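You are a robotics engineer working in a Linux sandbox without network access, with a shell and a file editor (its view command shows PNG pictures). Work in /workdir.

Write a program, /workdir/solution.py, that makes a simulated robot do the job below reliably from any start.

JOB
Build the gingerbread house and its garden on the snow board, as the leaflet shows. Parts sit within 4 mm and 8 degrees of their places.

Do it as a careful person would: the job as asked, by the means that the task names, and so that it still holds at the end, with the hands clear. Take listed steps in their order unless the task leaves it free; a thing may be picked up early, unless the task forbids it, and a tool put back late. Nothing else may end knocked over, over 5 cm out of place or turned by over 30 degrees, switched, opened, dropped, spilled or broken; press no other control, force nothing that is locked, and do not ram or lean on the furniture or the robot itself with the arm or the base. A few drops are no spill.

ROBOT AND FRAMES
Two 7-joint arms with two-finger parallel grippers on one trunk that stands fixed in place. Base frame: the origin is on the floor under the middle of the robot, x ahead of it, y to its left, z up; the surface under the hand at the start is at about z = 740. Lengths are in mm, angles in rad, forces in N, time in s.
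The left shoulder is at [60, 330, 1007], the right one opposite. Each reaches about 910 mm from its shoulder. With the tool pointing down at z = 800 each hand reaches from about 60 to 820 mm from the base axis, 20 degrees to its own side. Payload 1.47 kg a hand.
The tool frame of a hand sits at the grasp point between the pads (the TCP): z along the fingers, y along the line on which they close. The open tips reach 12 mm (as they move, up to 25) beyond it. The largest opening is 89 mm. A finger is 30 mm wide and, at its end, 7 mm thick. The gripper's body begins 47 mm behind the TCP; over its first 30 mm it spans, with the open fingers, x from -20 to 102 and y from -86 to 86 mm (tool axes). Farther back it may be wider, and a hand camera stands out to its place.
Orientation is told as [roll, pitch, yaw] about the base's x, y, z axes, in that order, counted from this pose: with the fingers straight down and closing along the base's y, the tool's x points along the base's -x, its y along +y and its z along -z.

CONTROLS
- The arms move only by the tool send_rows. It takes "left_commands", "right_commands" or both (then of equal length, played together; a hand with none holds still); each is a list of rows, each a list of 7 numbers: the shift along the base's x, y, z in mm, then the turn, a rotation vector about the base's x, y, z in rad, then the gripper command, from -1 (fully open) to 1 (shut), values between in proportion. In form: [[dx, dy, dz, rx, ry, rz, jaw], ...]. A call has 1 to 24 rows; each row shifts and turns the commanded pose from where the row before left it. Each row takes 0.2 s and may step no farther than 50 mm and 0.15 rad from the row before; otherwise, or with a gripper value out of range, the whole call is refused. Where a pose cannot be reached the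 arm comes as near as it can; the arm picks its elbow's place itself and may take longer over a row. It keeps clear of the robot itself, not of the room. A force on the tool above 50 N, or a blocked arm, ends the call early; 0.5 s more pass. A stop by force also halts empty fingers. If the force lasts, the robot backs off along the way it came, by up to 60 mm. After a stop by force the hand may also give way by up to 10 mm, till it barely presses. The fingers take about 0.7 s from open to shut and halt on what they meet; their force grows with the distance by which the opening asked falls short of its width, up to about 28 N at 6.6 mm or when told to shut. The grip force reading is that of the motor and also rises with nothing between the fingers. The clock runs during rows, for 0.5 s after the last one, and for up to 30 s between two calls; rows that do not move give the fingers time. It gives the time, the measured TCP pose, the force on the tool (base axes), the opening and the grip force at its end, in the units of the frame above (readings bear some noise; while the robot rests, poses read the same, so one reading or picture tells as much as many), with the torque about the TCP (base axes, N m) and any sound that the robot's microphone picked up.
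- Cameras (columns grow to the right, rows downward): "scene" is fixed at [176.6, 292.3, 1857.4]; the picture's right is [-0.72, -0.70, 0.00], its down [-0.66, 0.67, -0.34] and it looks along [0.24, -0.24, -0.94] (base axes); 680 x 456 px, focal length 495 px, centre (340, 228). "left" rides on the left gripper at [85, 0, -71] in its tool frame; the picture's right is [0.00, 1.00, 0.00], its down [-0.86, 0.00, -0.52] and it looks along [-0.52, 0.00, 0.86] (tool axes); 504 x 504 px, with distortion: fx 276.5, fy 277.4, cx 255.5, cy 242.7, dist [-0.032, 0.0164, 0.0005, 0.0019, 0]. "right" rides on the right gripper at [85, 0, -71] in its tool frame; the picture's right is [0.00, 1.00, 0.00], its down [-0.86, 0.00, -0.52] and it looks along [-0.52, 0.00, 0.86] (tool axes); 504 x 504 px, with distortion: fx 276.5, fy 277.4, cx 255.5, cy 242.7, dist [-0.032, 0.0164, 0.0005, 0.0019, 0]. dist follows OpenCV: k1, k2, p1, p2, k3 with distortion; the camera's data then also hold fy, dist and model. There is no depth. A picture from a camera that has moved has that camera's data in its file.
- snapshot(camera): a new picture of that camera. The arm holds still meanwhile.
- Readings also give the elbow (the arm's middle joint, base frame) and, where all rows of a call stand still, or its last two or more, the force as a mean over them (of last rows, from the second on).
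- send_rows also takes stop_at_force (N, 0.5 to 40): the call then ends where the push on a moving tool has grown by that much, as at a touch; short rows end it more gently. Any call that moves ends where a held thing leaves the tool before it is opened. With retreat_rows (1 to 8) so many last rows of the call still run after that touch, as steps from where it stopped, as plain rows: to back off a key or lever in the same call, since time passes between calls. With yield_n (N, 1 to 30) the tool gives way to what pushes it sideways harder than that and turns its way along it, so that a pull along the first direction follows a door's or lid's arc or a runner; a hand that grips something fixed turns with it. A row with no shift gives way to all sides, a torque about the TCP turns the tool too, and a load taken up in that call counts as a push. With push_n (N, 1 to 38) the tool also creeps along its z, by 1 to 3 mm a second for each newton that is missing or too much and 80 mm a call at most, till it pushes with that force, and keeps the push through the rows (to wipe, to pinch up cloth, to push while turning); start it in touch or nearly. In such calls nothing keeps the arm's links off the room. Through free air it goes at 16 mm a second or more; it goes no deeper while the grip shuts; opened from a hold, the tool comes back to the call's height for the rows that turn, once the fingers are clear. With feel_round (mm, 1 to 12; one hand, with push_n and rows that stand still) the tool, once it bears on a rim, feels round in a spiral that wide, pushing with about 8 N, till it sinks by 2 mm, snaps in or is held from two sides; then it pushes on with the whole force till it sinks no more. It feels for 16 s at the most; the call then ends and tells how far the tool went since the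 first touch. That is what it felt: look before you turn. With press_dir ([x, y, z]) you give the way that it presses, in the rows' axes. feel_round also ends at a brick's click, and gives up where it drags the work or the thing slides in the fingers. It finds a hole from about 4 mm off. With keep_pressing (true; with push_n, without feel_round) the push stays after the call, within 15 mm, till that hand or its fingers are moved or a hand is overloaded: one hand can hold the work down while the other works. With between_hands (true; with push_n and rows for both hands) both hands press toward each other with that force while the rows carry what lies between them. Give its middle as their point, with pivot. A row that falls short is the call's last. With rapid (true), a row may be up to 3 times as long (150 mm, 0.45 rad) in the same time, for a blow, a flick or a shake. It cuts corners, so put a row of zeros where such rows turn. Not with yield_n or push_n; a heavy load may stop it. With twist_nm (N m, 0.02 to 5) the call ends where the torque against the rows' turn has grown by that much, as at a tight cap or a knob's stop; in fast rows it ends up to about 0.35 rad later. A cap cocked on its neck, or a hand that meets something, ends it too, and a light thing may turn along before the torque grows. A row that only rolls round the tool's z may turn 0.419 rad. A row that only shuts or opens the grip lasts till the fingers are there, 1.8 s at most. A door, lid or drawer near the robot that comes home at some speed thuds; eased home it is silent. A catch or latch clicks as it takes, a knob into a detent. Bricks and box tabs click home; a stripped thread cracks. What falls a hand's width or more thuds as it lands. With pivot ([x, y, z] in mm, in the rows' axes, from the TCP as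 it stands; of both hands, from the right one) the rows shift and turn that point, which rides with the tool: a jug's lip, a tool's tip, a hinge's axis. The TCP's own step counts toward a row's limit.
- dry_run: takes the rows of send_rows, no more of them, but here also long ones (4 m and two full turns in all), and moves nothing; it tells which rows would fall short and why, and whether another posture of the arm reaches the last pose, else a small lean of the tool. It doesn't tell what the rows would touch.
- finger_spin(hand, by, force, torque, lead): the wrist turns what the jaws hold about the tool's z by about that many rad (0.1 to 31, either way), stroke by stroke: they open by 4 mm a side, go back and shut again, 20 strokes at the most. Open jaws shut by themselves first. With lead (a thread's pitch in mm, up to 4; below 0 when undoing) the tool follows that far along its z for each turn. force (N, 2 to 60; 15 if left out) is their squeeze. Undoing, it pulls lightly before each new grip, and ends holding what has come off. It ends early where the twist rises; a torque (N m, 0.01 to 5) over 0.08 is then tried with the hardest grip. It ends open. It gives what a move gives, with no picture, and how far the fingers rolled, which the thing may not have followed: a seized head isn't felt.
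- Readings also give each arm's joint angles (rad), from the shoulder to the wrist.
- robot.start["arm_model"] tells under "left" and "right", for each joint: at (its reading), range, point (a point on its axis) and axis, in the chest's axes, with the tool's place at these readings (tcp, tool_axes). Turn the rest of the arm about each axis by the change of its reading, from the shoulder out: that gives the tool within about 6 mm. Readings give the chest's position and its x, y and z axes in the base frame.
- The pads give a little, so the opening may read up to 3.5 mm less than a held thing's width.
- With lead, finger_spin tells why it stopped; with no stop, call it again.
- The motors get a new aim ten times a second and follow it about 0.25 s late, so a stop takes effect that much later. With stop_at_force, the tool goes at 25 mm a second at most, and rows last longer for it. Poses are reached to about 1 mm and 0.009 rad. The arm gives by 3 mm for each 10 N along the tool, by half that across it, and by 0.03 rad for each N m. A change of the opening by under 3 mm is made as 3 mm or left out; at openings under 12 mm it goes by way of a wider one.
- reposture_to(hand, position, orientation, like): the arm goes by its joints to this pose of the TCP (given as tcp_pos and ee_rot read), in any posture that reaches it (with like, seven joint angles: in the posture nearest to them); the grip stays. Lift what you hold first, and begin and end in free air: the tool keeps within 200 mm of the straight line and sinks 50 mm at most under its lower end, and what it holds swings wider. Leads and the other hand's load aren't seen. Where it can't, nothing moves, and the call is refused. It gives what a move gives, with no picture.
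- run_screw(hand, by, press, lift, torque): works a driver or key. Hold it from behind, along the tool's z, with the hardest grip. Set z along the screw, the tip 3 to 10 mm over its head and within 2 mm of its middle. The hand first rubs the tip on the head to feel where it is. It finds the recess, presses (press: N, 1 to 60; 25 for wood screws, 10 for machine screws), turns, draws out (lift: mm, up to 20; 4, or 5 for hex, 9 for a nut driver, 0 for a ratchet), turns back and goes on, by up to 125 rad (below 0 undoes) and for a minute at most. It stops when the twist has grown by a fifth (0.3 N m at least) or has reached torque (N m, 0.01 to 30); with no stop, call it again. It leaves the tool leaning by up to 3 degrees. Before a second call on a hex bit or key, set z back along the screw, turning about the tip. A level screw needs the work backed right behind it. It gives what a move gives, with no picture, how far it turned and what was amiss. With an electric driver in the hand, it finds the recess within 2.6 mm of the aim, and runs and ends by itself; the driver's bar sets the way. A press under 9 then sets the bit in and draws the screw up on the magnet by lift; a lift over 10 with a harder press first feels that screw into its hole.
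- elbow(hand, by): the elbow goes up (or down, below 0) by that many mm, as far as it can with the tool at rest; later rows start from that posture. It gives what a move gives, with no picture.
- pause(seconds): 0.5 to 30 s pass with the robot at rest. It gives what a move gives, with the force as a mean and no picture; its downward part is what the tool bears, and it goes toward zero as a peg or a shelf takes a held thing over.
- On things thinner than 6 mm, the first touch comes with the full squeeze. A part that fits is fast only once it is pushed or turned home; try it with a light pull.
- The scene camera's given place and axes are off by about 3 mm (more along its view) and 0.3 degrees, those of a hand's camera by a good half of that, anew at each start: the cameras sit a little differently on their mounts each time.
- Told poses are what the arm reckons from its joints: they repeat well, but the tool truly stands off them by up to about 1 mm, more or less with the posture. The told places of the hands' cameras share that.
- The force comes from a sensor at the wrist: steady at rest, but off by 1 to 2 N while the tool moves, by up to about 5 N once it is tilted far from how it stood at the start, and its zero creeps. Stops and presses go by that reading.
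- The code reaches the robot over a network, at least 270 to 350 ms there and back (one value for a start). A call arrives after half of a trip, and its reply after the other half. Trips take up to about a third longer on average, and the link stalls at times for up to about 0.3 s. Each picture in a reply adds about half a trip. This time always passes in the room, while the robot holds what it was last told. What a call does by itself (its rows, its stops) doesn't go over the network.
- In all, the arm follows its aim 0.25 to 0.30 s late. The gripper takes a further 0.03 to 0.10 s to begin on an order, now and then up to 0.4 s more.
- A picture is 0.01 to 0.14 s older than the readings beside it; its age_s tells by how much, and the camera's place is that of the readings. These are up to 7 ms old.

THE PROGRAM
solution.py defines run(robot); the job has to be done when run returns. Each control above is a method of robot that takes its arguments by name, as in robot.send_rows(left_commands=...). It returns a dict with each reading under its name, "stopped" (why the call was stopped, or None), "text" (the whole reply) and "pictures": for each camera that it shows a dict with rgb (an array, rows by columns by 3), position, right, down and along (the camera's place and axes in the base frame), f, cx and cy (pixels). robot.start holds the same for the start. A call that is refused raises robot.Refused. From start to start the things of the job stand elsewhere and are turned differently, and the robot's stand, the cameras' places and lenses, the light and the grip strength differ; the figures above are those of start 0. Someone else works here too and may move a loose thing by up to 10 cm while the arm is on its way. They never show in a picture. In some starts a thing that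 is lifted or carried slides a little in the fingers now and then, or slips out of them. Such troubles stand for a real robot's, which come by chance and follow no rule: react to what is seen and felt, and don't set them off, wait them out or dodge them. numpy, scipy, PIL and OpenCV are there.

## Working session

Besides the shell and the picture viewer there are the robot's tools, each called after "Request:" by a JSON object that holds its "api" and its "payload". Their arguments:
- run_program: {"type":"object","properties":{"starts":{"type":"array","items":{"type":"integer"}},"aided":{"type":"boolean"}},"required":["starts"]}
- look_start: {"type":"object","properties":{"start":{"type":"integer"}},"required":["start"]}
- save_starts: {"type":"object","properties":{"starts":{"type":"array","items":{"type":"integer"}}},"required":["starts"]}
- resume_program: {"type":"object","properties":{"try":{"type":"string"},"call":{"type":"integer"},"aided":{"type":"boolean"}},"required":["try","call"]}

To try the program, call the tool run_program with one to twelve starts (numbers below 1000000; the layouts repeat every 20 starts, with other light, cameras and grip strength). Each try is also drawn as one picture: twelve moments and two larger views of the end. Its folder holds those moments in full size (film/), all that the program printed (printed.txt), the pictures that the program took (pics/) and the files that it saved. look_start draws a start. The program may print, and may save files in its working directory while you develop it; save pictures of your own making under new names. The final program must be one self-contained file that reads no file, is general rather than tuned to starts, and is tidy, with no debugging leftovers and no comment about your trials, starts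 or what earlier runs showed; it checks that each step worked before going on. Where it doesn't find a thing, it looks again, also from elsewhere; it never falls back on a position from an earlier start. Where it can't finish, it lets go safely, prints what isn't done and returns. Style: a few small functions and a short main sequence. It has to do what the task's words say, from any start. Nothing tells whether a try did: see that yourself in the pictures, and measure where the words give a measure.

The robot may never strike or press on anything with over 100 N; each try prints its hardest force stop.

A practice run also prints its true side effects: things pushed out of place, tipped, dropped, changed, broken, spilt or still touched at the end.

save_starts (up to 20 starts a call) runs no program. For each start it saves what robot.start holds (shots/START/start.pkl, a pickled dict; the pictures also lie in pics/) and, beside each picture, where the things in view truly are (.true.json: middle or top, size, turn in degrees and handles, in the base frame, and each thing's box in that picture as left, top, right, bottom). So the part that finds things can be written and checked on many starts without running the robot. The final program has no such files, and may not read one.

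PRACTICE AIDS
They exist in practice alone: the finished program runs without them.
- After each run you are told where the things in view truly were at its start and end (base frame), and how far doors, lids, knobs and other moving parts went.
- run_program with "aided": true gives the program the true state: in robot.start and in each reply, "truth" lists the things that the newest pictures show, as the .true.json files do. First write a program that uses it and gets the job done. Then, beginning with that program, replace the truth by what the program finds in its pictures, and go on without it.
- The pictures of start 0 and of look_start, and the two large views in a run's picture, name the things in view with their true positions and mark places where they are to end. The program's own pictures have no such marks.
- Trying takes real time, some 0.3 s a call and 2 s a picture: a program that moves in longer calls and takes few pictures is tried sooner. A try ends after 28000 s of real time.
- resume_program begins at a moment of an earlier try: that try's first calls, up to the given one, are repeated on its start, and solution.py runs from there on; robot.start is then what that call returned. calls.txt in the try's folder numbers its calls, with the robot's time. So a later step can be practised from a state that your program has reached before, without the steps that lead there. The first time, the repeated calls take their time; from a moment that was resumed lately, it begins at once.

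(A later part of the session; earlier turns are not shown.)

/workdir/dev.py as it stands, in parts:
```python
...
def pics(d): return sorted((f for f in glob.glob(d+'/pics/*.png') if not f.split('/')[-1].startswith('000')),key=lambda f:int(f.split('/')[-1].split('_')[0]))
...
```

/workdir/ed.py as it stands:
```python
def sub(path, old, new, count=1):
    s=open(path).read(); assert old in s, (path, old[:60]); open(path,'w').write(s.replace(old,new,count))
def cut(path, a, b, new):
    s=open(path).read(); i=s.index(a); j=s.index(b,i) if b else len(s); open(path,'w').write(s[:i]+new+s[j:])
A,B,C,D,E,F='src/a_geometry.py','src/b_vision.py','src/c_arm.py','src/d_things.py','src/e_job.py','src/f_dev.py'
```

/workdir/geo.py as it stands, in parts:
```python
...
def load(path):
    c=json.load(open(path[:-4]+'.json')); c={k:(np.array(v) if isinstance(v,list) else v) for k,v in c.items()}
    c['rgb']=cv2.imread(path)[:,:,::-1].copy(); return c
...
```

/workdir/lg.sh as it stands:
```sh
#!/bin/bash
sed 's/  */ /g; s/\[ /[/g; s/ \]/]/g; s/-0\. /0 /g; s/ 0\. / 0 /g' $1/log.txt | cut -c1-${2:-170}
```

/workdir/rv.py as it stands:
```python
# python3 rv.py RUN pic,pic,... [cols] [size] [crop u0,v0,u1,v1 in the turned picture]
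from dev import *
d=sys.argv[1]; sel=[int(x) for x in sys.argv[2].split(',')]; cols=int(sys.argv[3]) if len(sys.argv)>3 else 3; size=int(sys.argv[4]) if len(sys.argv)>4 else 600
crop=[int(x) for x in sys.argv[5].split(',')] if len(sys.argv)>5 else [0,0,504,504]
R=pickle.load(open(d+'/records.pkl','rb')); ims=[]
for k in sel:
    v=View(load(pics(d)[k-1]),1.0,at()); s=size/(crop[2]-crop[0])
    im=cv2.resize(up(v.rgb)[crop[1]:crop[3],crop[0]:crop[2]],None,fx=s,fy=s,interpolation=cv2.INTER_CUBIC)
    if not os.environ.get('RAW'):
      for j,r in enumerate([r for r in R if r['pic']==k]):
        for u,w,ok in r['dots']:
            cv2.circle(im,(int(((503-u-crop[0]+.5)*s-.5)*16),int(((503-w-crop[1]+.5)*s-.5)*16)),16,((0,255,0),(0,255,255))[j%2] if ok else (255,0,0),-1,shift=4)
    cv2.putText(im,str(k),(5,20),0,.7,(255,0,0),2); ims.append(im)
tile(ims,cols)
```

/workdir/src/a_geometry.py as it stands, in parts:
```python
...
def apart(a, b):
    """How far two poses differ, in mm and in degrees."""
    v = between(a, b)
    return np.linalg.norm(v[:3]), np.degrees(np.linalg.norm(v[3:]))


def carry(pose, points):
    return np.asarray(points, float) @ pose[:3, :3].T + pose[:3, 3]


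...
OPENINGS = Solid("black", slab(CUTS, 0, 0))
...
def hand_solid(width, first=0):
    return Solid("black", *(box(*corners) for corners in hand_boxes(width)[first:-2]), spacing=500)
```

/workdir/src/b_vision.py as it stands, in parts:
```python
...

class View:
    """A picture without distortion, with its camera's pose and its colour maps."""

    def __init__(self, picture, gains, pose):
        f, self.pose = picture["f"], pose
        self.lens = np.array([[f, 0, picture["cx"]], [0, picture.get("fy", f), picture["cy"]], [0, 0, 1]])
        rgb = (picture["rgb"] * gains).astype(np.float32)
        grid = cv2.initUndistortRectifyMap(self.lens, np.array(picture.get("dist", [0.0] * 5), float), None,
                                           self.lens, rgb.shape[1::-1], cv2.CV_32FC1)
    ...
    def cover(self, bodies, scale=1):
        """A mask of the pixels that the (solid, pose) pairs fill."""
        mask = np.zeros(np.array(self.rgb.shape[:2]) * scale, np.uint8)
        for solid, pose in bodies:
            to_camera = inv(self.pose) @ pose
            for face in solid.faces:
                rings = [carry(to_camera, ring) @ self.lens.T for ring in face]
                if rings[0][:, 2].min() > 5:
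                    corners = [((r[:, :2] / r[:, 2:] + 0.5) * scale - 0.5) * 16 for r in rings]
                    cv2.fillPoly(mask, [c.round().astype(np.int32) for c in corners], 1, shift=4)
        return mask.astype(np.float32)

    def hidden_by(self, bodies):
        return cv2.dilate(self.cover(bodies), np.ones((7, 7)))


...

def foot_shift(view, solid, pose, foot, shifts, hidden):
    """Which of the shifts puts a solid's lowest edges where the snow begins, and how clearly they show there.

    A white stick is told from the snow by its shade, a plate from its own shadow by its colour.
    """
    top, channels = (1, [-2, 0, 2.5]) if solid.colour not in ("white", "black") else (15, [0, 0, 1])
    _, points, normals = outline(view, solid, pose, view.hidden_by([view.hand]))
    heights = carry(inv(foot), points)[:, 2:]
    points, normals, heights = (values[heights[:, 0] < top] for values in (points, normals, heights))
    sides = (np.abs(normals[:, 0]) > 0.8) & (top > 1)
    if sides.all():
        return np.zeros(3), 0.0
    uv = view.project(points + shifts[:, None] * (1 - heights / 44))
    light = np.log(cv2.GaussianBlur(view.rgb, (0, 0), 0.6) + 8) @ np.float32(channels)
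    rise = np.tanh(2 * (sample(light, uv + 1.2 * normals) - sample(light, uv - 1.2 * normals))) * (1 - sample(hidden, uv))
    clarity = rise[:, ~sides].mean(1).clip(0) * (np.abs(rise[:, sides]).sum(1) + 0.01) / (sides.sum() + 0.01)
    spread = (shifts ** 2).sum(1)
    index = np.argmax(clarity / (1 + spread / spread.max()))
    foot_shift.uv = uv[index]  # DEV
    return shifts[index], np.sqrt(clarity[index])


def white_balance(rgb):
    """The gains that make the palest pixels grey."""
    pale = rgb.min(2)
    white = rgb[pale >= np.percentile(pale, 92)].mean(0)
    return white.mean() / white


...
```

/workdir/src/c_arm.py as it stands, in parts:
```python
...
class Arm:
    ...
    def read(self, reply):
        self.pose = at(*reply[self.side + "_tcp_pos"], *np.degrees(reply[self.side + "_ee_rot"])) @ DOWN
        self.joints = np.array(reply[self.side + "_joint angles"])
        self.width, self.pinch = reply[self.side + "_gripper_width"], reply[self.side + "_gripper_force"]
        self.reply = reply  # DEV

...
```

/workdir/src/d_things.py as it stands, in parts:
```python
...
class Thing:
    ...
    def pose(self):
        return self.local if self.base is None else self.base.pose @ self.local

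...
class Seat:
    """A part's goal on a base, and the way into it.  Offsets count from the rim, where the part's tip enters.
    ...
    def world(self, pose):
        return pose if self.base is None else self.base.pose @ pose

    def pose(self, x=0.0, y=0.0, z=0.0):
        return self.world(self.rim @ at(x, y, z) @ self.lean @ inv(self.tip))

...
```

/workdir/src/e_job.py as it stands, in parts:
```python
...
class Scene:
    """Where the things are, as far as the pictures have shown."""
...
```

```bash
cd /workdir; ./lg.sh runs/021_start102 150 | sed -n '/== yellow/,$p' | grep -vE "fit (snow|garden)|grip 0|grip 1.5" | awk 'NR<=60'; ./lg.sh runs/021_start102 150 | sed -n '/== yellow/,$p' | grep -E "plan|FAIL|foot|less|gauge" | tail -n +14 | head -50
```

```text
[1034.2 c535 p74] == yellow lollipop
[1053.3 c543 p75] fit yellow lollipop d [-0.6 0.4 -3. -1. 0 0.2] share 0.75 n 191 true: [-0.6 1.2 1.4] yaw 87 tilt 78/78
[1067.6 c552 p75] grip 2.2 width 21.2 force 13.2
[1080.3 c558 p76] hand yellow lollipop pinch 13.0 width 21.2 true: [-0.4 0 2.3] yaw 79 tilt 0/0
[1094.3 c562 p76] touch (0, np.float64(-11.0)) at [-1.4 -11.4 -2.] F [1. -0.1 1.7]
[1095.6 c564 p77] gauge [-1.4 -11.5 -1.9] true: [-0.3 0.3 2.] yaw 79 tilt 0/0
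[1095.6 c564 p77] foot [-0.2 -0.2 0.] 0.67
[1095.6 c564 p77] less hole [-0.8 -0.4 0.]
[1101.2 c568 p78] hand yellow lollipop pinch 12.5 width 21.2 true: [0.1 0.7 1.1] yaw 79 tilt 1/0
[1114.1 c572 p78] touch (0, np.float64(-11.0)) at [0 -11.9 -0.2] F [0.5 -0.1 1.2]
[1115.5 c574 p79] gauge [0. -11.8 -0.2] true: [0.4 0.2 0.3] yaw 78 tilt 1/0
[1115.5 c574 p79] foot [0.4 0.4 -0.] 0.66
[1115.5 c574 p79] less hole [-0.2 0.2 0.]
[1121.0 c578 p80] hand yellow lollipop pinch 12.9 width 21.2 true: [0. 0.2 0.5] yaw 79 tilt 1/0
[1133.4 c582 p80] touch (0, np.float64(-11.0)) at [-0.2 -10.9 -0.1] F [0.6 -0.2 1.3]
[1134.7 c584 p81] gauge [-0.2 -10.8 -0.] true: [0. -0.1 1.2] yaw 79 tilt 1/0
[1134.7 c584 p81] foot [0.4 0.2 -0.] 0.65
[1134.7 c584 p81] less hole [0 -0.2 -0.]
[1140.3 c588 p82] hand yellow lollipop pinch 13.2 width 21.2 true: [0.5 0.8 0.1] yaw 79 tilt 1/0
[1153.2 c592 p82] touch (0, np.float64(-11.0)) at [0.7 -11.2 0.2] F [0.5 0.1 1.5]
[1154.5 c594 p83] gauge [0.7 -11.2 0.2] true: [-0.2 -0.1 -0.] yaw 79 tilt 1/0
[1154.5 c594 p83] foot [0.8 0.4 -0.] 0.69
[1154.5 c594 p83] less hole [-0.2 -0.2 0.]
[1157.0 c595 p83] FAIL transfer it does not go in 13.2 21.2
[1180.8 c604 p83] FAIL it does not go in true: [21.8 116.3 298.8] yaw -13 tilt 1/78
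[1185.9 c606 p83] == yellow lollipop
[1185.9 c606 p83] plan yellow lollipop: left cost 0.69 grip 1 goal [27. -80. 32. 0 0. -45.]
[1202.2 c613 p84] fit yellow lollipop d [0.2 -0.1 1.3 0.7 0 -0.1] share 0.75 n 186 true: [0 0.3 -0.3] yaw 87 tilt 78/78
[1225.5 c626 p85] hand yellow lollipop pinch 13.2 width 21.2 true: [-0.4 0.8 -0.2] yaw 79 tilt 1/0
[1239.0 c630 p85] touch (0, np.float64(-11.0)) at [-0.6 -10.3 0.3] F [0.3 -0.9 0.4]
[1240.3 c632 p86] gauge [-0.6 -10.3 0.3] true: [0.1 0.3 -0.3] yaw 78 tilt 0/0
[1240.3 c632 p86] foot [-20. -5. 0.] 0.00
[1240.3 c632 p86] less hole [-19.6 -5.4 0.]
[1245.8 c636 p87] hand yellow lollipop pinch 13.0 width 21.2 true: [-0.7 0.5 -0.1] yaw 78 tilt 0/0
[1258.7 c640 p87] touch (0, np.float64(-11.0)) at [0.3 -11.2 0.3] F [0.1 -0.7 0.]
[1260.0 c642 p88] gauge [0.3 -11.2 0.3] true: [-0.1 0.9 -0.4] yaw 78 tilt 0/0
[1260.0 c642 p88] foot [-20. -5. 0.] 0.00
[1260.0 c642 p88] less hole [-20.2 -5.8 0.]
[1265.4 c646 p89] hand yellow lollipop pinch 13.6 width 21.2 true: [-0.2 0.6 0.1] yaw 78 tilt 0/0
[1279.6 c650 p89] touch (0, np.float64(-11.0)) at [-1. -11.6 -0.6] F [0.4 -1.1 0.1]
[1281.0 c652 p90] gauge [-1. -11.6 -0.6] true: [-0.1 0.8 0.5] yaw 78 tilt 1/0
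[1281.0 c652 p90] foot [-20. -5. 0.] 0.00
[1281.0 c652 p90] less hole [-20. -5.2 0.]
[1286.5 c656 p91] hand yellow lollipop pinch 12.5 width 21.2 true: [-0.5 0.1 0.3] yaw 78 tilt 1/0
[1299.1 c660 p91] touch (0, np.float64(-11.0)) at [-0.3 -9.9 -0.] F [0.2 -1. -0.2]
[1300.4 c662 p92] gauge [-0.3 -9.9 -0.] true: [-0.3 1. 0.9] yaw 78 tilt 1/0
[1300.4 c662 p92] foot [-20. -5. 0.] 0.00
[1300.4 c662 p92] less hole [-20.6 -5.6 0.]
[1302.9 c663 p92] FAIL transfer it does not go in 12.8 21.2
[1326.2 c672 p92] FAIL it does not go in true: [-72.8 317.9 -155.2] yaw 30 tilt 1/78
[1331.2 c674 p92] == yellow lollipop
[1336.9 c678 p93] fit yellow lollipop d [-0.3 -0.3 -1.7 0.1 0 -0.] share 0.74 n 187 true: [-0.4 -0.1 0.7] yaw 86 tilt 78/78
[1351.2 c687 p93] grip 2.2 width 21.2 force 13.4
[1364.8 c693 p94] hand yellow lollipop pinch 13.6 width 21.2 true: [1.2 0.4 1.5] yaw 78 tilt 1/0
[1378.3 c697 p94] touch (0, np.float64(-11.0)) at [0.2 -10.6 -1.1] F [0.2 -0.2 -0.2]
[1379.7 c699 p95] gauge [0.4 -10.5 -1.] true: [0.5 0.7 1.8] yaw 78 tilt 1/0
[1379.7 c699 p95] foot [-0.4 0 0.] 0.60
[1379.7 c699 p95] less hole [-0.6 -0.2 0.]
[1385.2 c703 p96] hand yellow lollipop pinch 13.6 width 21.2 true: [0.1 0.5 0.] yaw 78 tilt 1/0
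[1398.1 c707 p96] touch (0, np.float64(-11.0)) at [0.1 -10.5 -0.] F [-0.3 -0.5 -0.3]
[1157.0 c595 p83] FAIL transfer it does not go in 13.2 21.2
[1180.8 c604 p83] FAIL it does not go in true: [21.8 116.3 298.8] yaw -13 tilt 1/78
[1185.9 c606 p83] plan yellow lollipop: left cost 0.69 grip 1 goal [27. -80. 32. 0 0. -45.]
[1240.3 c632 p86] gauge [-0.6 -10.3 0.3] true: [0.1 0.3 -0.3] yaw 78 tilt 0/0
[1240.3 c632 p86] foot [-20. -5. 0.] 0.00
[1240.3 c632 p86] less hole [-19.6 -5.4 0.]
[1260.0 c642 p88] gauge [0.3 -11.2 0.3] true: [-0.1 0.9 -0.4] yaw 78 tilt 0/0
[1260.0 c642 p88] foot [-20. -5. 0.] 0.00
[1260.0 c642 p88] less hole [-20.2 -5.8 0.]
[1281.0 c652 p90] gauge [-1. -11.6 -0.6] true: [-0.1 0.8 0.5] yaw 78 tilt 1/0
[1281.0 c652 p90] foot [-20. -5. 0.] 0.00
[1281.0 c652 p90] less hole [-20. -5.2 0.]
[1300.4 c662 p92] gauge [-0.3 -9.9 -0.] true: [-0.3 1. 0.9] yaw 78 tilt 1/0
[1300.4 c662 p92] foot [-20. -5. 0.] 0.00
[1300.4 c662 p92] less hole [-20.6 -5.6 0.]
[1302.9 c663 p92] FAIL transfer it does not go in 12.8 21.2
[1326.2 c672 p92] FAIL it does not go in true: [-72.8 317.9 -155.2] yaw 30 tilt 1/78
[1331.2 c674 p92] plan yellow lollipop: left cost 0.88 grip 0 goal [27. -80. 32. 0 0. -45.]
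[1379.7 c699 p95] gauge [0.4 -10.5 -1.] true: [0.5 0.7 1.8] yaw 78 tilt 1/0
[1379.7 c699 p95] foot [-0.4 0 0.] 0.60
[1379.7 c699 p95] less hole [-0.6 -0.2 0.]
[1399.5 c709 p97] gauge [-0.2 -10.1 0.1] true: [0.9 0.3 0.7] yaw 78 tilt 1/0
[1399.5 c709 p97] foot [0.4 0 -0.] 0.61
[1399.5 c709 p97] less hole [0.2 -0.2 0.]
[1419.5 c719 p99] gauge [0.2 -10.7 -0.4] true: [0.8 0.8 0.2] yaw 78 tilt 1/0
[1419.5 c719 p99] foot [-0.6 0.2 0.] 0.60
[1419.5 c719 p99] less hole [-0.8 0 0.]
[1438.9 c729 p101] gauge [-0.5 -10.9 0.1] true: [0.8 0.4 0.8] yaw 78 tilt 1/0
[1438.9 c729 p101] foot [0.4 0.2 -0.] 0.60
[1438.9 c729 p101] less hole [0.2 0 -0.]
[1441.3 c730 p101] FAIL transfer it does not go in 13.1 21.2
[1463.7 c739 p101] FAIL it does not go in true: [22.5 114.1 298.1] yaw -15 tilt 1/78
[1468.7 c741 p101] plan yellow lollipop: left cost 1.20 grip 1 goal [27. -80. 32. 0 0. -45.]
[1513.1 c764 p104] gauge [0.3 -11.6 0.1] true: [0. 0.8 -0.3] yaw 78 tilt 0/1
[1513.1 c764 p104] foot [-1. 0.2 0.] 0.54
[1513.1 c764 p104] less hole [-0.8 0.2 0.]
[1533.0 c774 p106] gauge [-1.2 -11. 0.1] true: [1.8 0.7 -0.2] yaw 78 tilt 0/0
[1533.0 c774 p106] foot [0.2 -0.2 -0.] 0.55
[1533.0 c774 p106] less hole [0 -0.2 0.]
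[1553.1 c784 p108] gauge [-1.1 -10.7 -0.3] true: [0.8 0.8 0.] yaw 78 tilt 0/0
[1553.1 c784 p108] foot [-0.6 0 0.] 0.53
[1553.1 c784 p108] less hole [-0.6 -0.2 0.]
[1573.0 c794 p110] gauge [-0.3 -10.8 -0.2] true: [0.8 0.7 -0.] yaw 78 tilt 0/0
[1573.0 c794 p110] foot [-0.6 0.2 0.] 0.59
[1573.0 c794 p110] less hole [-0.2 -0.4 0.]
[1575.5 c795 p110] FAIL transfer it does not go in 12.8 21.2
[1598.6 c804 p110] FAIL it does not go in true: [-71.8 319.3 -154.8] yaw 32 tilt 0/78
[1603.6 c806 p110] plan yellow lollipop: left cost 1.38 grip 0 goal [27. -80. 32. 0 0. -45.]
[1649.5 c830 p113] gauge [-0.5 -10.4 1.3] true: [0.7 0.2 -0.5] yaw 79 tilt 0/0
[1649.5 c830 p113] foot [-0.6 0 0.] 0.60
```

```bash
cd /workdir; ./lg.sh runs/021_start102 150 | sed -n '/== yellow/,$p' | grep -E "fit snow" | head -12; for n in 109 110 112 115 118 119; do echo $n; ./lg.sh runs/021_start$n 150 | sed -n '/== red/,$p' | grep -E "fit snow" | sed 's/.*share/share/' | tr '\n' ';'; echo; done; python3 rv.py runs/021_start102 76,77,86,95 2 600
```

```text
[1080.3 c558 p76] fit snow board d [-0.7 -0.1 -0.1 0 0 -0.] share 0.51 n 296 
[1080.3 c558 p76] fit snow board d [-1. -0.1 0 0 0 -0.] share 0.51 n 296 
[1095.6 c564 p77] fit snow board d [0 -0.1 0 0 0 0.] share 0.37 n 181 
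[1101.2 c568 p78] fit snow board d [-0.2 -0.1 0 0 0 0.] share 0.50 n 295 
[1101.2 c568 p78] fit snow board d [-0.4 0 0 0 0 0.1] share 0.50 n 295 
[1115.5 c574 p79] fit snow board d [-0.1 -0.1 0 0 0 0.] share 0.36 n 182 
[1121.0 c578 p80] fit snow board d [0. 0 0 0 0 -0.1] share 0.51 n 289 
[1121.0 c578 p80] fit snow board d [0. -0.1 0 0 0 -0.1] share 0.51 n 289 
[1134.7 c584 p81] fit snow board d [0.1 0.1 0 0 0 0.] share 0.36 n 181 
[1140.3 c588 p82] fit snow board d [-0.1 -0.2 0 0 0. -0.] share 0.51 n 293 
[1140.3 c588 p82] fit snow board d [-0.2 -0.2 0 0. 0 0.] share 0.51 n 293 
[1154.5 c594 p83] fit snow board d [0.2 0 0.1 0 0 0.1] share 0.37 n 180 
109
share 0.98 n 293 ;share 0.98 n 177 ;share 0.95 n 289 ;share 0.98 n 443 ;share 0.86 n 276 ;share 1.00 n 447 ;share 0.90 n 319 ;share 0.98 n 409 ;
110
share 0.97 n 346 ;share 0.86 n 279 ;share 0.97 n 320 ;share 0.96 n 374 ;share 0.92 n 267 ;share 0.96 n 332 ;
112
share 1.00 n 380 ;share 0.92 n 273 ;share 0.99 n 350 ;share 1.00 n 455 ;share 0.98 n 323 ;share 1.00 n 407 ;
115
share 1.00 n 461 ;share 0.94 n 283 ;share 0.99 n 377 ;share 1.00 n 326 ;share 0.90 n 268 ;share 1.00 n 303 ;share 0.93 n 238 ;share 0.99 n 302 ;
118
share 0.99 n 440 ;share 0.90 n 290 ;share 0.99 n 376 ;share 1.00 n 325 ;share 0.94 n 243 ;share 0.99 n 310 ;
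119
share 0.99 n 455 ;share 0.86 n 278 ;share 0.99 n 375 ;share 1.00 n 278 ;share 0.90 n 225 ;share 0.98 n 268 ;
```

View /workdir/tmp/a.png

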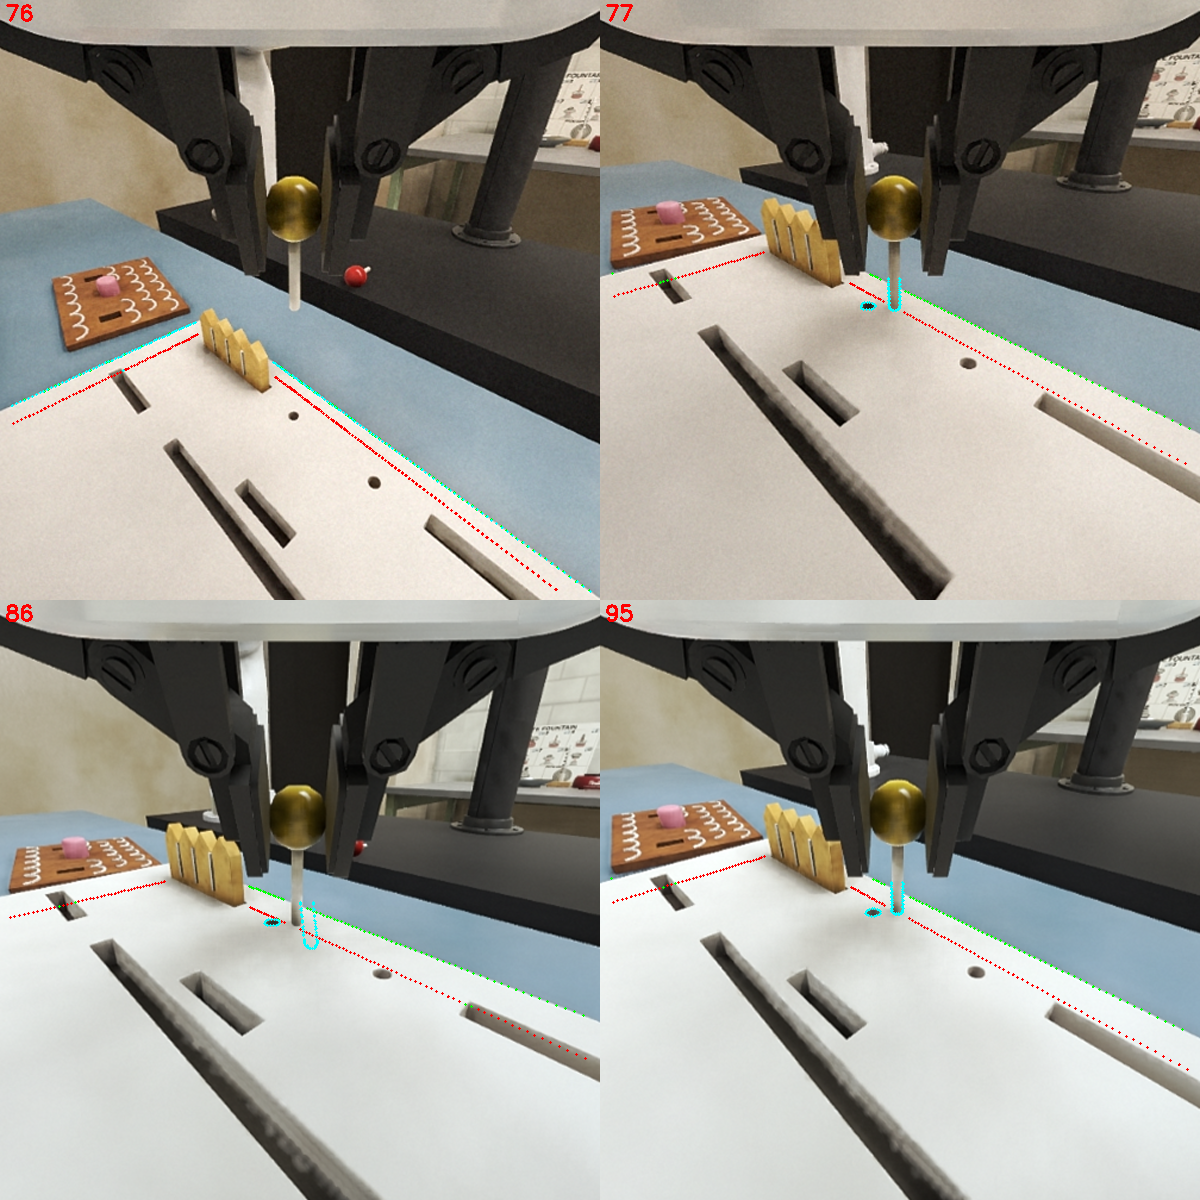

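```bash
cd /workdir; ./lg.sh runs/021_start107 150 | sed -n '/== fence/,$p' | grep -vE "touch|fit (snow|garden)" | uniq -f3 | head -16; grep "find fence" runs/021_start107/log2.txt | sed 's/  */ /g' | cut -c1-170| head; for n in 110 119; do ./lg.sh runs/021_start$n 150 | grep -B3 -A14 "STOP" | grep -v "FAIL"; done
```

```text
[321.2 c147 p18] == fence
[321.2 c147 p18] plan fence: right cost 0.30 grip 0 goal [-85. -82. -12. 0 0. 0.]
[331.0 c152 p19] fit fence d [0. 0.1 0 0 0 -0.1] share 0.74 n 70 true: [0.1 0 0.6] yaw 0 tilt 0/0
[340.6 c157 p19] grip 0.8 width 63.9 force 13.4
[348.9 c160 p19] STOP send_rows test drop in row 13 of 20
[348.9 c160 p19] FAIL transfer test drop in row 13 of 20 0.1 60.5
[348.9 c160 p19] FAIL test drop in row 13 of 20 true: [296.8 114. -241.2] yaw -1 tilt 0/5
[353.9 c162 p19] == fence
[375.7 c174 p21] fit fence d [0.6 0.1 0 -0.3 0.3 -0.4] share 0.28 n 81 true: [56.6 21.9 13.9] yaw 0 tilt 0/0
[375.7 c174 p21] fit fence d [0.3 1.4 0.1 -1.8 0.2 -0.5] share 0.71 n 118 true: [57. 19.9 14.2] yaw 0 tilt 0/2
[380.9 c177 p22] END [('snow board', [431.0, 6.0, 750.0], -89.0, 0), ('gable wall', [562.0, 299.0, 814.0], -75.0, 0), ('gable wall', [599.0, 308.0, 81
[472.9 c223 p27] fit roof panel d [3.3 1.3 0.1 0 -0.2 -0.1] share 0.84 n 307 true: [-0.3 -0.3 -0.2] yaw 0 tilt 0/0
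[482.5 c228 p27] grip 0.8 width 17.6 force 3.6
[485.3 c230 p27] grip 1.5 width 17.3 force 6.8
[489.8 c233 p27] STOP send_rows stopped in row 4 (left hand): the held thing left the tool; the commanded pose is now the measured one
[494.9 c235 p27] == roof panel
[514.7 c246 p29] fit roof panel d [0 0 0 0 0 -0.] share 0.00 n 0 true: [0.6 59.8 -59.8] yaw -0 tilt 45/45
[514.7 c246 p29] fit roof panel d [0 0 0 0 0 -0.] share 0.00 n 0 true: [0.6 59.8 -59.8] yaw -0 tilt 45/45
[514.7 c246 p29] found roof panel [417.9 391. 740.2 -0.1 -0.1 6.] 0.62 true: [1.2 0.8 -0.2] yaw 0 tilt 0/0
[514.7 c246 p29] == roof panel
[514.7 c246 p29] plan roof panel: left cost 1.25 grip 2 goal [-33.6 23. 88.9 45. 0 -90.]
[525.0 c251 p30] fit roof panel d [1.5 1.5 0 0 -0.1 0.1] share 0.87 n 303 true: [-0.3 -0.7 -0.2] yaw -0 tilt 0/0
[535.2 c256 p30] grip 0.8 width 17.6 force 3.5
[537.9 c258 p30] grip 1.5 width 17.3 force 7.4
[550.8 c264 p31] fit snow board d [-0.4 -2.4 0 0 0 -0.2] share 1.00 n 446 
[550.8 c264 p31] hand roof panel pinch 6.8 width 17.3 true: [0.3 -0.2 0.7] yaw 0 tilt 45/45
[550.8 c264 p31] fit roof panel d [0.5 -0.2 0.1 -0.7 -0.1 -0.] share 0.95 n 145 true: [-0.3 -0.1 0.6] yaw 0 tilt 45/44
[381.4 c182 p23] fit roof panel d [1.7 -0.5 -0.1 0 0 -0.1] share 0.82 n 307 true: [0.2 -0.7 -0.1] yaw -0 tilt 0/0
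[390.6 c187 p23] grip 0.8 width 17.6 force 3.4
[393.1 c189 p23] grip 1.5 width 17.6 force 5.0
[397.4 c192 p23] STOP send_rows stopped in row 6 (right hand): the held thing left the tool; the commanded pose is now the measured one
[397.4 c192 p23] TEXT ['heard: thud']
[397.4 c192 p23] == roof panel
[416.5 c203 p25] fit roof panel d [0 0 0. 0 0 -0.] share 0.00 n 0 true: [-65.9 153.6 -302.4] yaw 70 tilt 0/45
[416.5 c203 p25] fit roof panel d [0 0 0. 0 0 -0.] share 0.00 n 0 true: [-65.9 153.6 -302.4] yaw 70 tilt 0/45
[416.5 c203 p25] found roof panel [319.6 -318. 740.1 -0.2 0 -2.6] 0.73 true: [0.4 -1. -0.1] yaw -0 tilt 0/0
[416.5 c203 p25] == roof panel
[416.5 c203 p25] plan roof panel: right cost 1.39 grip 2 goal [33.6 23. 88.9 45. 0 90.]
[426.7 c208 p26] fit roof panel d [1.1 -0.6 0 0 0 0.] share 0.86 n 304 true: [-0.6 -0.5 -0.1] yaw -0 tilt 0/0
[435.8 c213 p26] grip 0.8 width 17.6 force 4.1
[438.3 c215 p26] grip 1.5 width 17.6 force 4.9
[446.9 c220 p27] fit snow board d [0. 1.6 0.2 0 -0.1 -0.1] share 0.98 n 601 
[446.9 c220 p27] hand roof panel pinch 5.2 width 17.6 true: [-0.7 -0.8 -4.5] yaw -0 tilt 45/45
```

```bash
cd /workdir; export OMP_NUM_THREADS=1; python3 - <<'EOF'
from ed import *
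sub(B,'''                rings = [carry(to_camera, ring) @ self.lens.T for ring in face]
                if rings[0][:, 2].min() > 5:
                    corners = [((r[:, :2] / r[:, 2:] + 0.5) * scale - 0.5) * 16 for r in rings]
''','''                rings = [before_lens(carry(to_camera, ring)) @ self.lens.T for ring in face]
                corners = [((r[:, :2] / r[:, 2:] + 0.5) * scale - 0.5) * 16 for r in rings if len(r)]
                if corners:
''')
sub(B,'''class View:''','''def before_lens(ring, near=10):
    """The part of a polygon, in camera axes, that lies in front of the camera."""
    ahead = ring[:, 2] > near
    if ahead.all():
        return ring
    steps = np.roll(ring, -1, 0) - ring
    cuts = ring + steps * (near - ring[:, 2:]) / (steps[:, 2:] + 1e-9)
    return np.stack([ring, cuts], 1)[np.c_[ahead, ahead != np.roll(ahead, -1)]]


class View:''')
EOF
cat > t21.py <<'EOF'
# foot finder on recorded pictures
from dev import *
import dev
src=open('src/b_vision.py').read(); body=src[src.index('def foot_shift'):src.index('def white_balance')]
variants={}
for name,ch in (('cur','[-2, 0, 2.5]'),('b','[0,0,1]'),('m','[-1,0,2]'),('m2','[-1.5,0,2.5]')):
    g=dict(vars(dev)); exec(body.replace('[-2, 0, 2.5]',ch),g); variants[name]=g['foot_shift']
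for d in sorted(glob.glob('runs/02[01]*')):
    R=pickle.load(open(d+'/records.pkl','rb')); P=pics(d); seen=set()
    for i,r in enumerate(R):
        if r['foot'] and r['name'] in sys.argv[1:] and R[i-1]['name']=='snow board' and r['name'] not in seen:
            seen.add(r['name'])
            sc=Scene(); sc.board.local=R[i-1]['pose']; part=[p for p in sc.parts if p.name==r['name']][0]
            goals=[g for p in sc.parts if p.name==r['name'] for g in p.goals]; goal=min(goals,key=lambda g:sum(apart(sc.board.pose@g,r['prior'])))
            seat=Seat(part,sc.board,goal); pic=load(P[r['pic']-1]); g=white_balance(load(P[0 if 'right' in P[r['pic']-1] else 1])['rgb'])
            v=View(pic,g,r['view']); v.hand=hand_solid(part.grips[0].width if part.grips else 22),r['tool']; rim=seat.world(seat.rim)
            shifts=(np.mgrid[0:1,-12:12:.2,0:1] if seat.side else np.mgrid[-20:20:0.2,-5:5:0.2,0:1]).reshape(3,-1).T@rim[:3,:3].T; hidden=v.hidden_by([(OPENINGS,sc.board.pose)]); out=[]
            for n,f in variants.items():
                s,c=f(v,part.solids[-1],r['prior'],r['prior']@seat.tip,shifts,hidden); out.append(f'{n} {(rim[:3,:3].T@s)[1]:5.1f} {c:.2f}')
            print(d[5:],r['pic'],r['name'],' | '.join(out))
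EOF
python3 t21.py door fence | sort -k3,3 -s
```

```text
020_start100 30 door cur   0.0 0.36 | b  -0.2 0.45 | m  -0.2 0.45 | m2  -0.2 0.46
020_start101 39 door cur  -2.0 0.64 | b  -2.0 0.62 | m  -2.2 0.67 | m2  -2.2 0.68
020_start108 21 door cur  -2.4 0.51 | b  -2.6 0.64 | m  -2.6 0.64 | m2  -2.4 0.64
020_start111 21 door cur  -2.4 0.75 | b  -2.6 0.78 | m  -2.6 0.80 | m2  -2.6 0.80
020_start117 22 door cur  -2.6 0.62 | b  -2.4 0.61 | m  -2.8 0.66 | m2  -2.8 0.68
021_start109 21 door cur   0.8 0.96 | b   0.8 0.97 | m   0.6 0.98 | m2   0.6 0.99
021_start110 21 door cur  -1.8 0.56 | b  -3.0 0.59 | m  -2.4 0.60 | m2  -2.2 0.62
021_start112 21 door cur  -1.0 0.56 | b  -1.2 0.58 | m  -1.2 0.61 | m2  -1.2 0.62
021_start113 21 door cur  -0.6 0.50 | b  -1.0 0.56 | m  -1.0 0.58 | m2  -1.0 0.58
021_start115 21 door cur   0.0 0.44 | b  -5.0 0.54 | m  -5.4 0.55 | m2  -5.4 0.55
021_start116 21 door cur -12.0 0.46 | b  -4.6 0.45 | m -12.0 0.58 | m2 -12.0 0.59
021_start118 21 door cur   0.6 0.31 | b  -3.8 0.48 | m  -3.8 0.47 | m2  -3.8 0.47
021_start119 21 door cur  -0.8 0.60 | b  -1.0 0.63 | m  -1.0 0.64 | m2  -1.0 0.64
020_start100 76 fence cur  -1.4 0.81 | b  -3.2 0.71 | m  -1.6 0.78 | m2  -1.6 0.82
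020_start101 80 fence cur  -2.6 0.84 | b  -3.2 0.55 | m  -2.8 0.77 | m2  -3.0 0.83
020_start106 92 fence cur  -0.2 0.98 | b  -0.2 0.73 | m  -0.2 0.94 | m2  -0.2 0.98
020_start108 53 fence cur  -1.2 0.77 | b  -2.6 0.56 | m  -1.6 0.68 | m2  -1.2 0.75
020_start111 71 fence cur   0.2 0.64 | b   0.8 0.52 | m   0.2 0.62 | m2   0.2 0.64
020_start117 56 fence cur  -1.4 0.79 | b  -2.0 0.60 | m  -1.6 0.75 | m2  -1.6 0.79
021_start102 16 fence cur  -1.0 0.82 | b  -1.0 0.49 | m  -1.0 0.73 | m2  -1.0 0.79
021_start109 53 fence cur  -0.4 0.87 | b   0.0 0.69 | m  -0.4 0.85 | m2  -0.4 0.88
021_start110 56 fence cur  -0.6 0.94 | b  -0.8 0.73 | m  -0.6 0.90 | m2  -0.6 0.94
021_start112 53 fence cur  -0.2 0.98 | b  -0.8 0.78 | m  -0.4 0.95 | m2  -0.4 0.98
021_start115 53 fence cur  -1.4 0.94 | b  -1.6 0.78 | m  -1.6 0.92 | m2  -1.6 0.95
021_start118 57 fence cur  -0.4 0.99 | b  -0.8 0.82 | m  -0.4 0.96 | m2  -0.4 0.99
021_start119 56 fence cur  -0.4 0.88 | b   0.0 0.74 | m  -0.4 0.86 | m2  -0.4 0.89
```

```bash
cd /workdir; ls; wc -l src/*.py
```

```text
base.py
dev.py
ed.py
ev.py
geo.py
kin.py
known.json
lg.sh
m1.py
m2.py
m3.py
m4.py
make.py
old
pics
runs
rv.py
sheet.py
shots
solution.py
src
st.py
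st2.py
st3.py
st4.py
st5.py
st6.py
start0
survey.py
t1.py
t10.py
t11.py
t12.py
t13.py
t14.py
t15.py
t16.py
t17.py
t18.py
t19.py
t2.py
t20.py
t21.py
t3.py
t4.py
t5.py
t6.py
t7.py
t8.py
t9.py
tmp
  176 src/a_geometry.py
  267 src/b_vision.py
  168 src/c_arm.py
  185 src/d_things.py
  522 src/e_job.py
   80 src/f_dev.py
 1398 total
```

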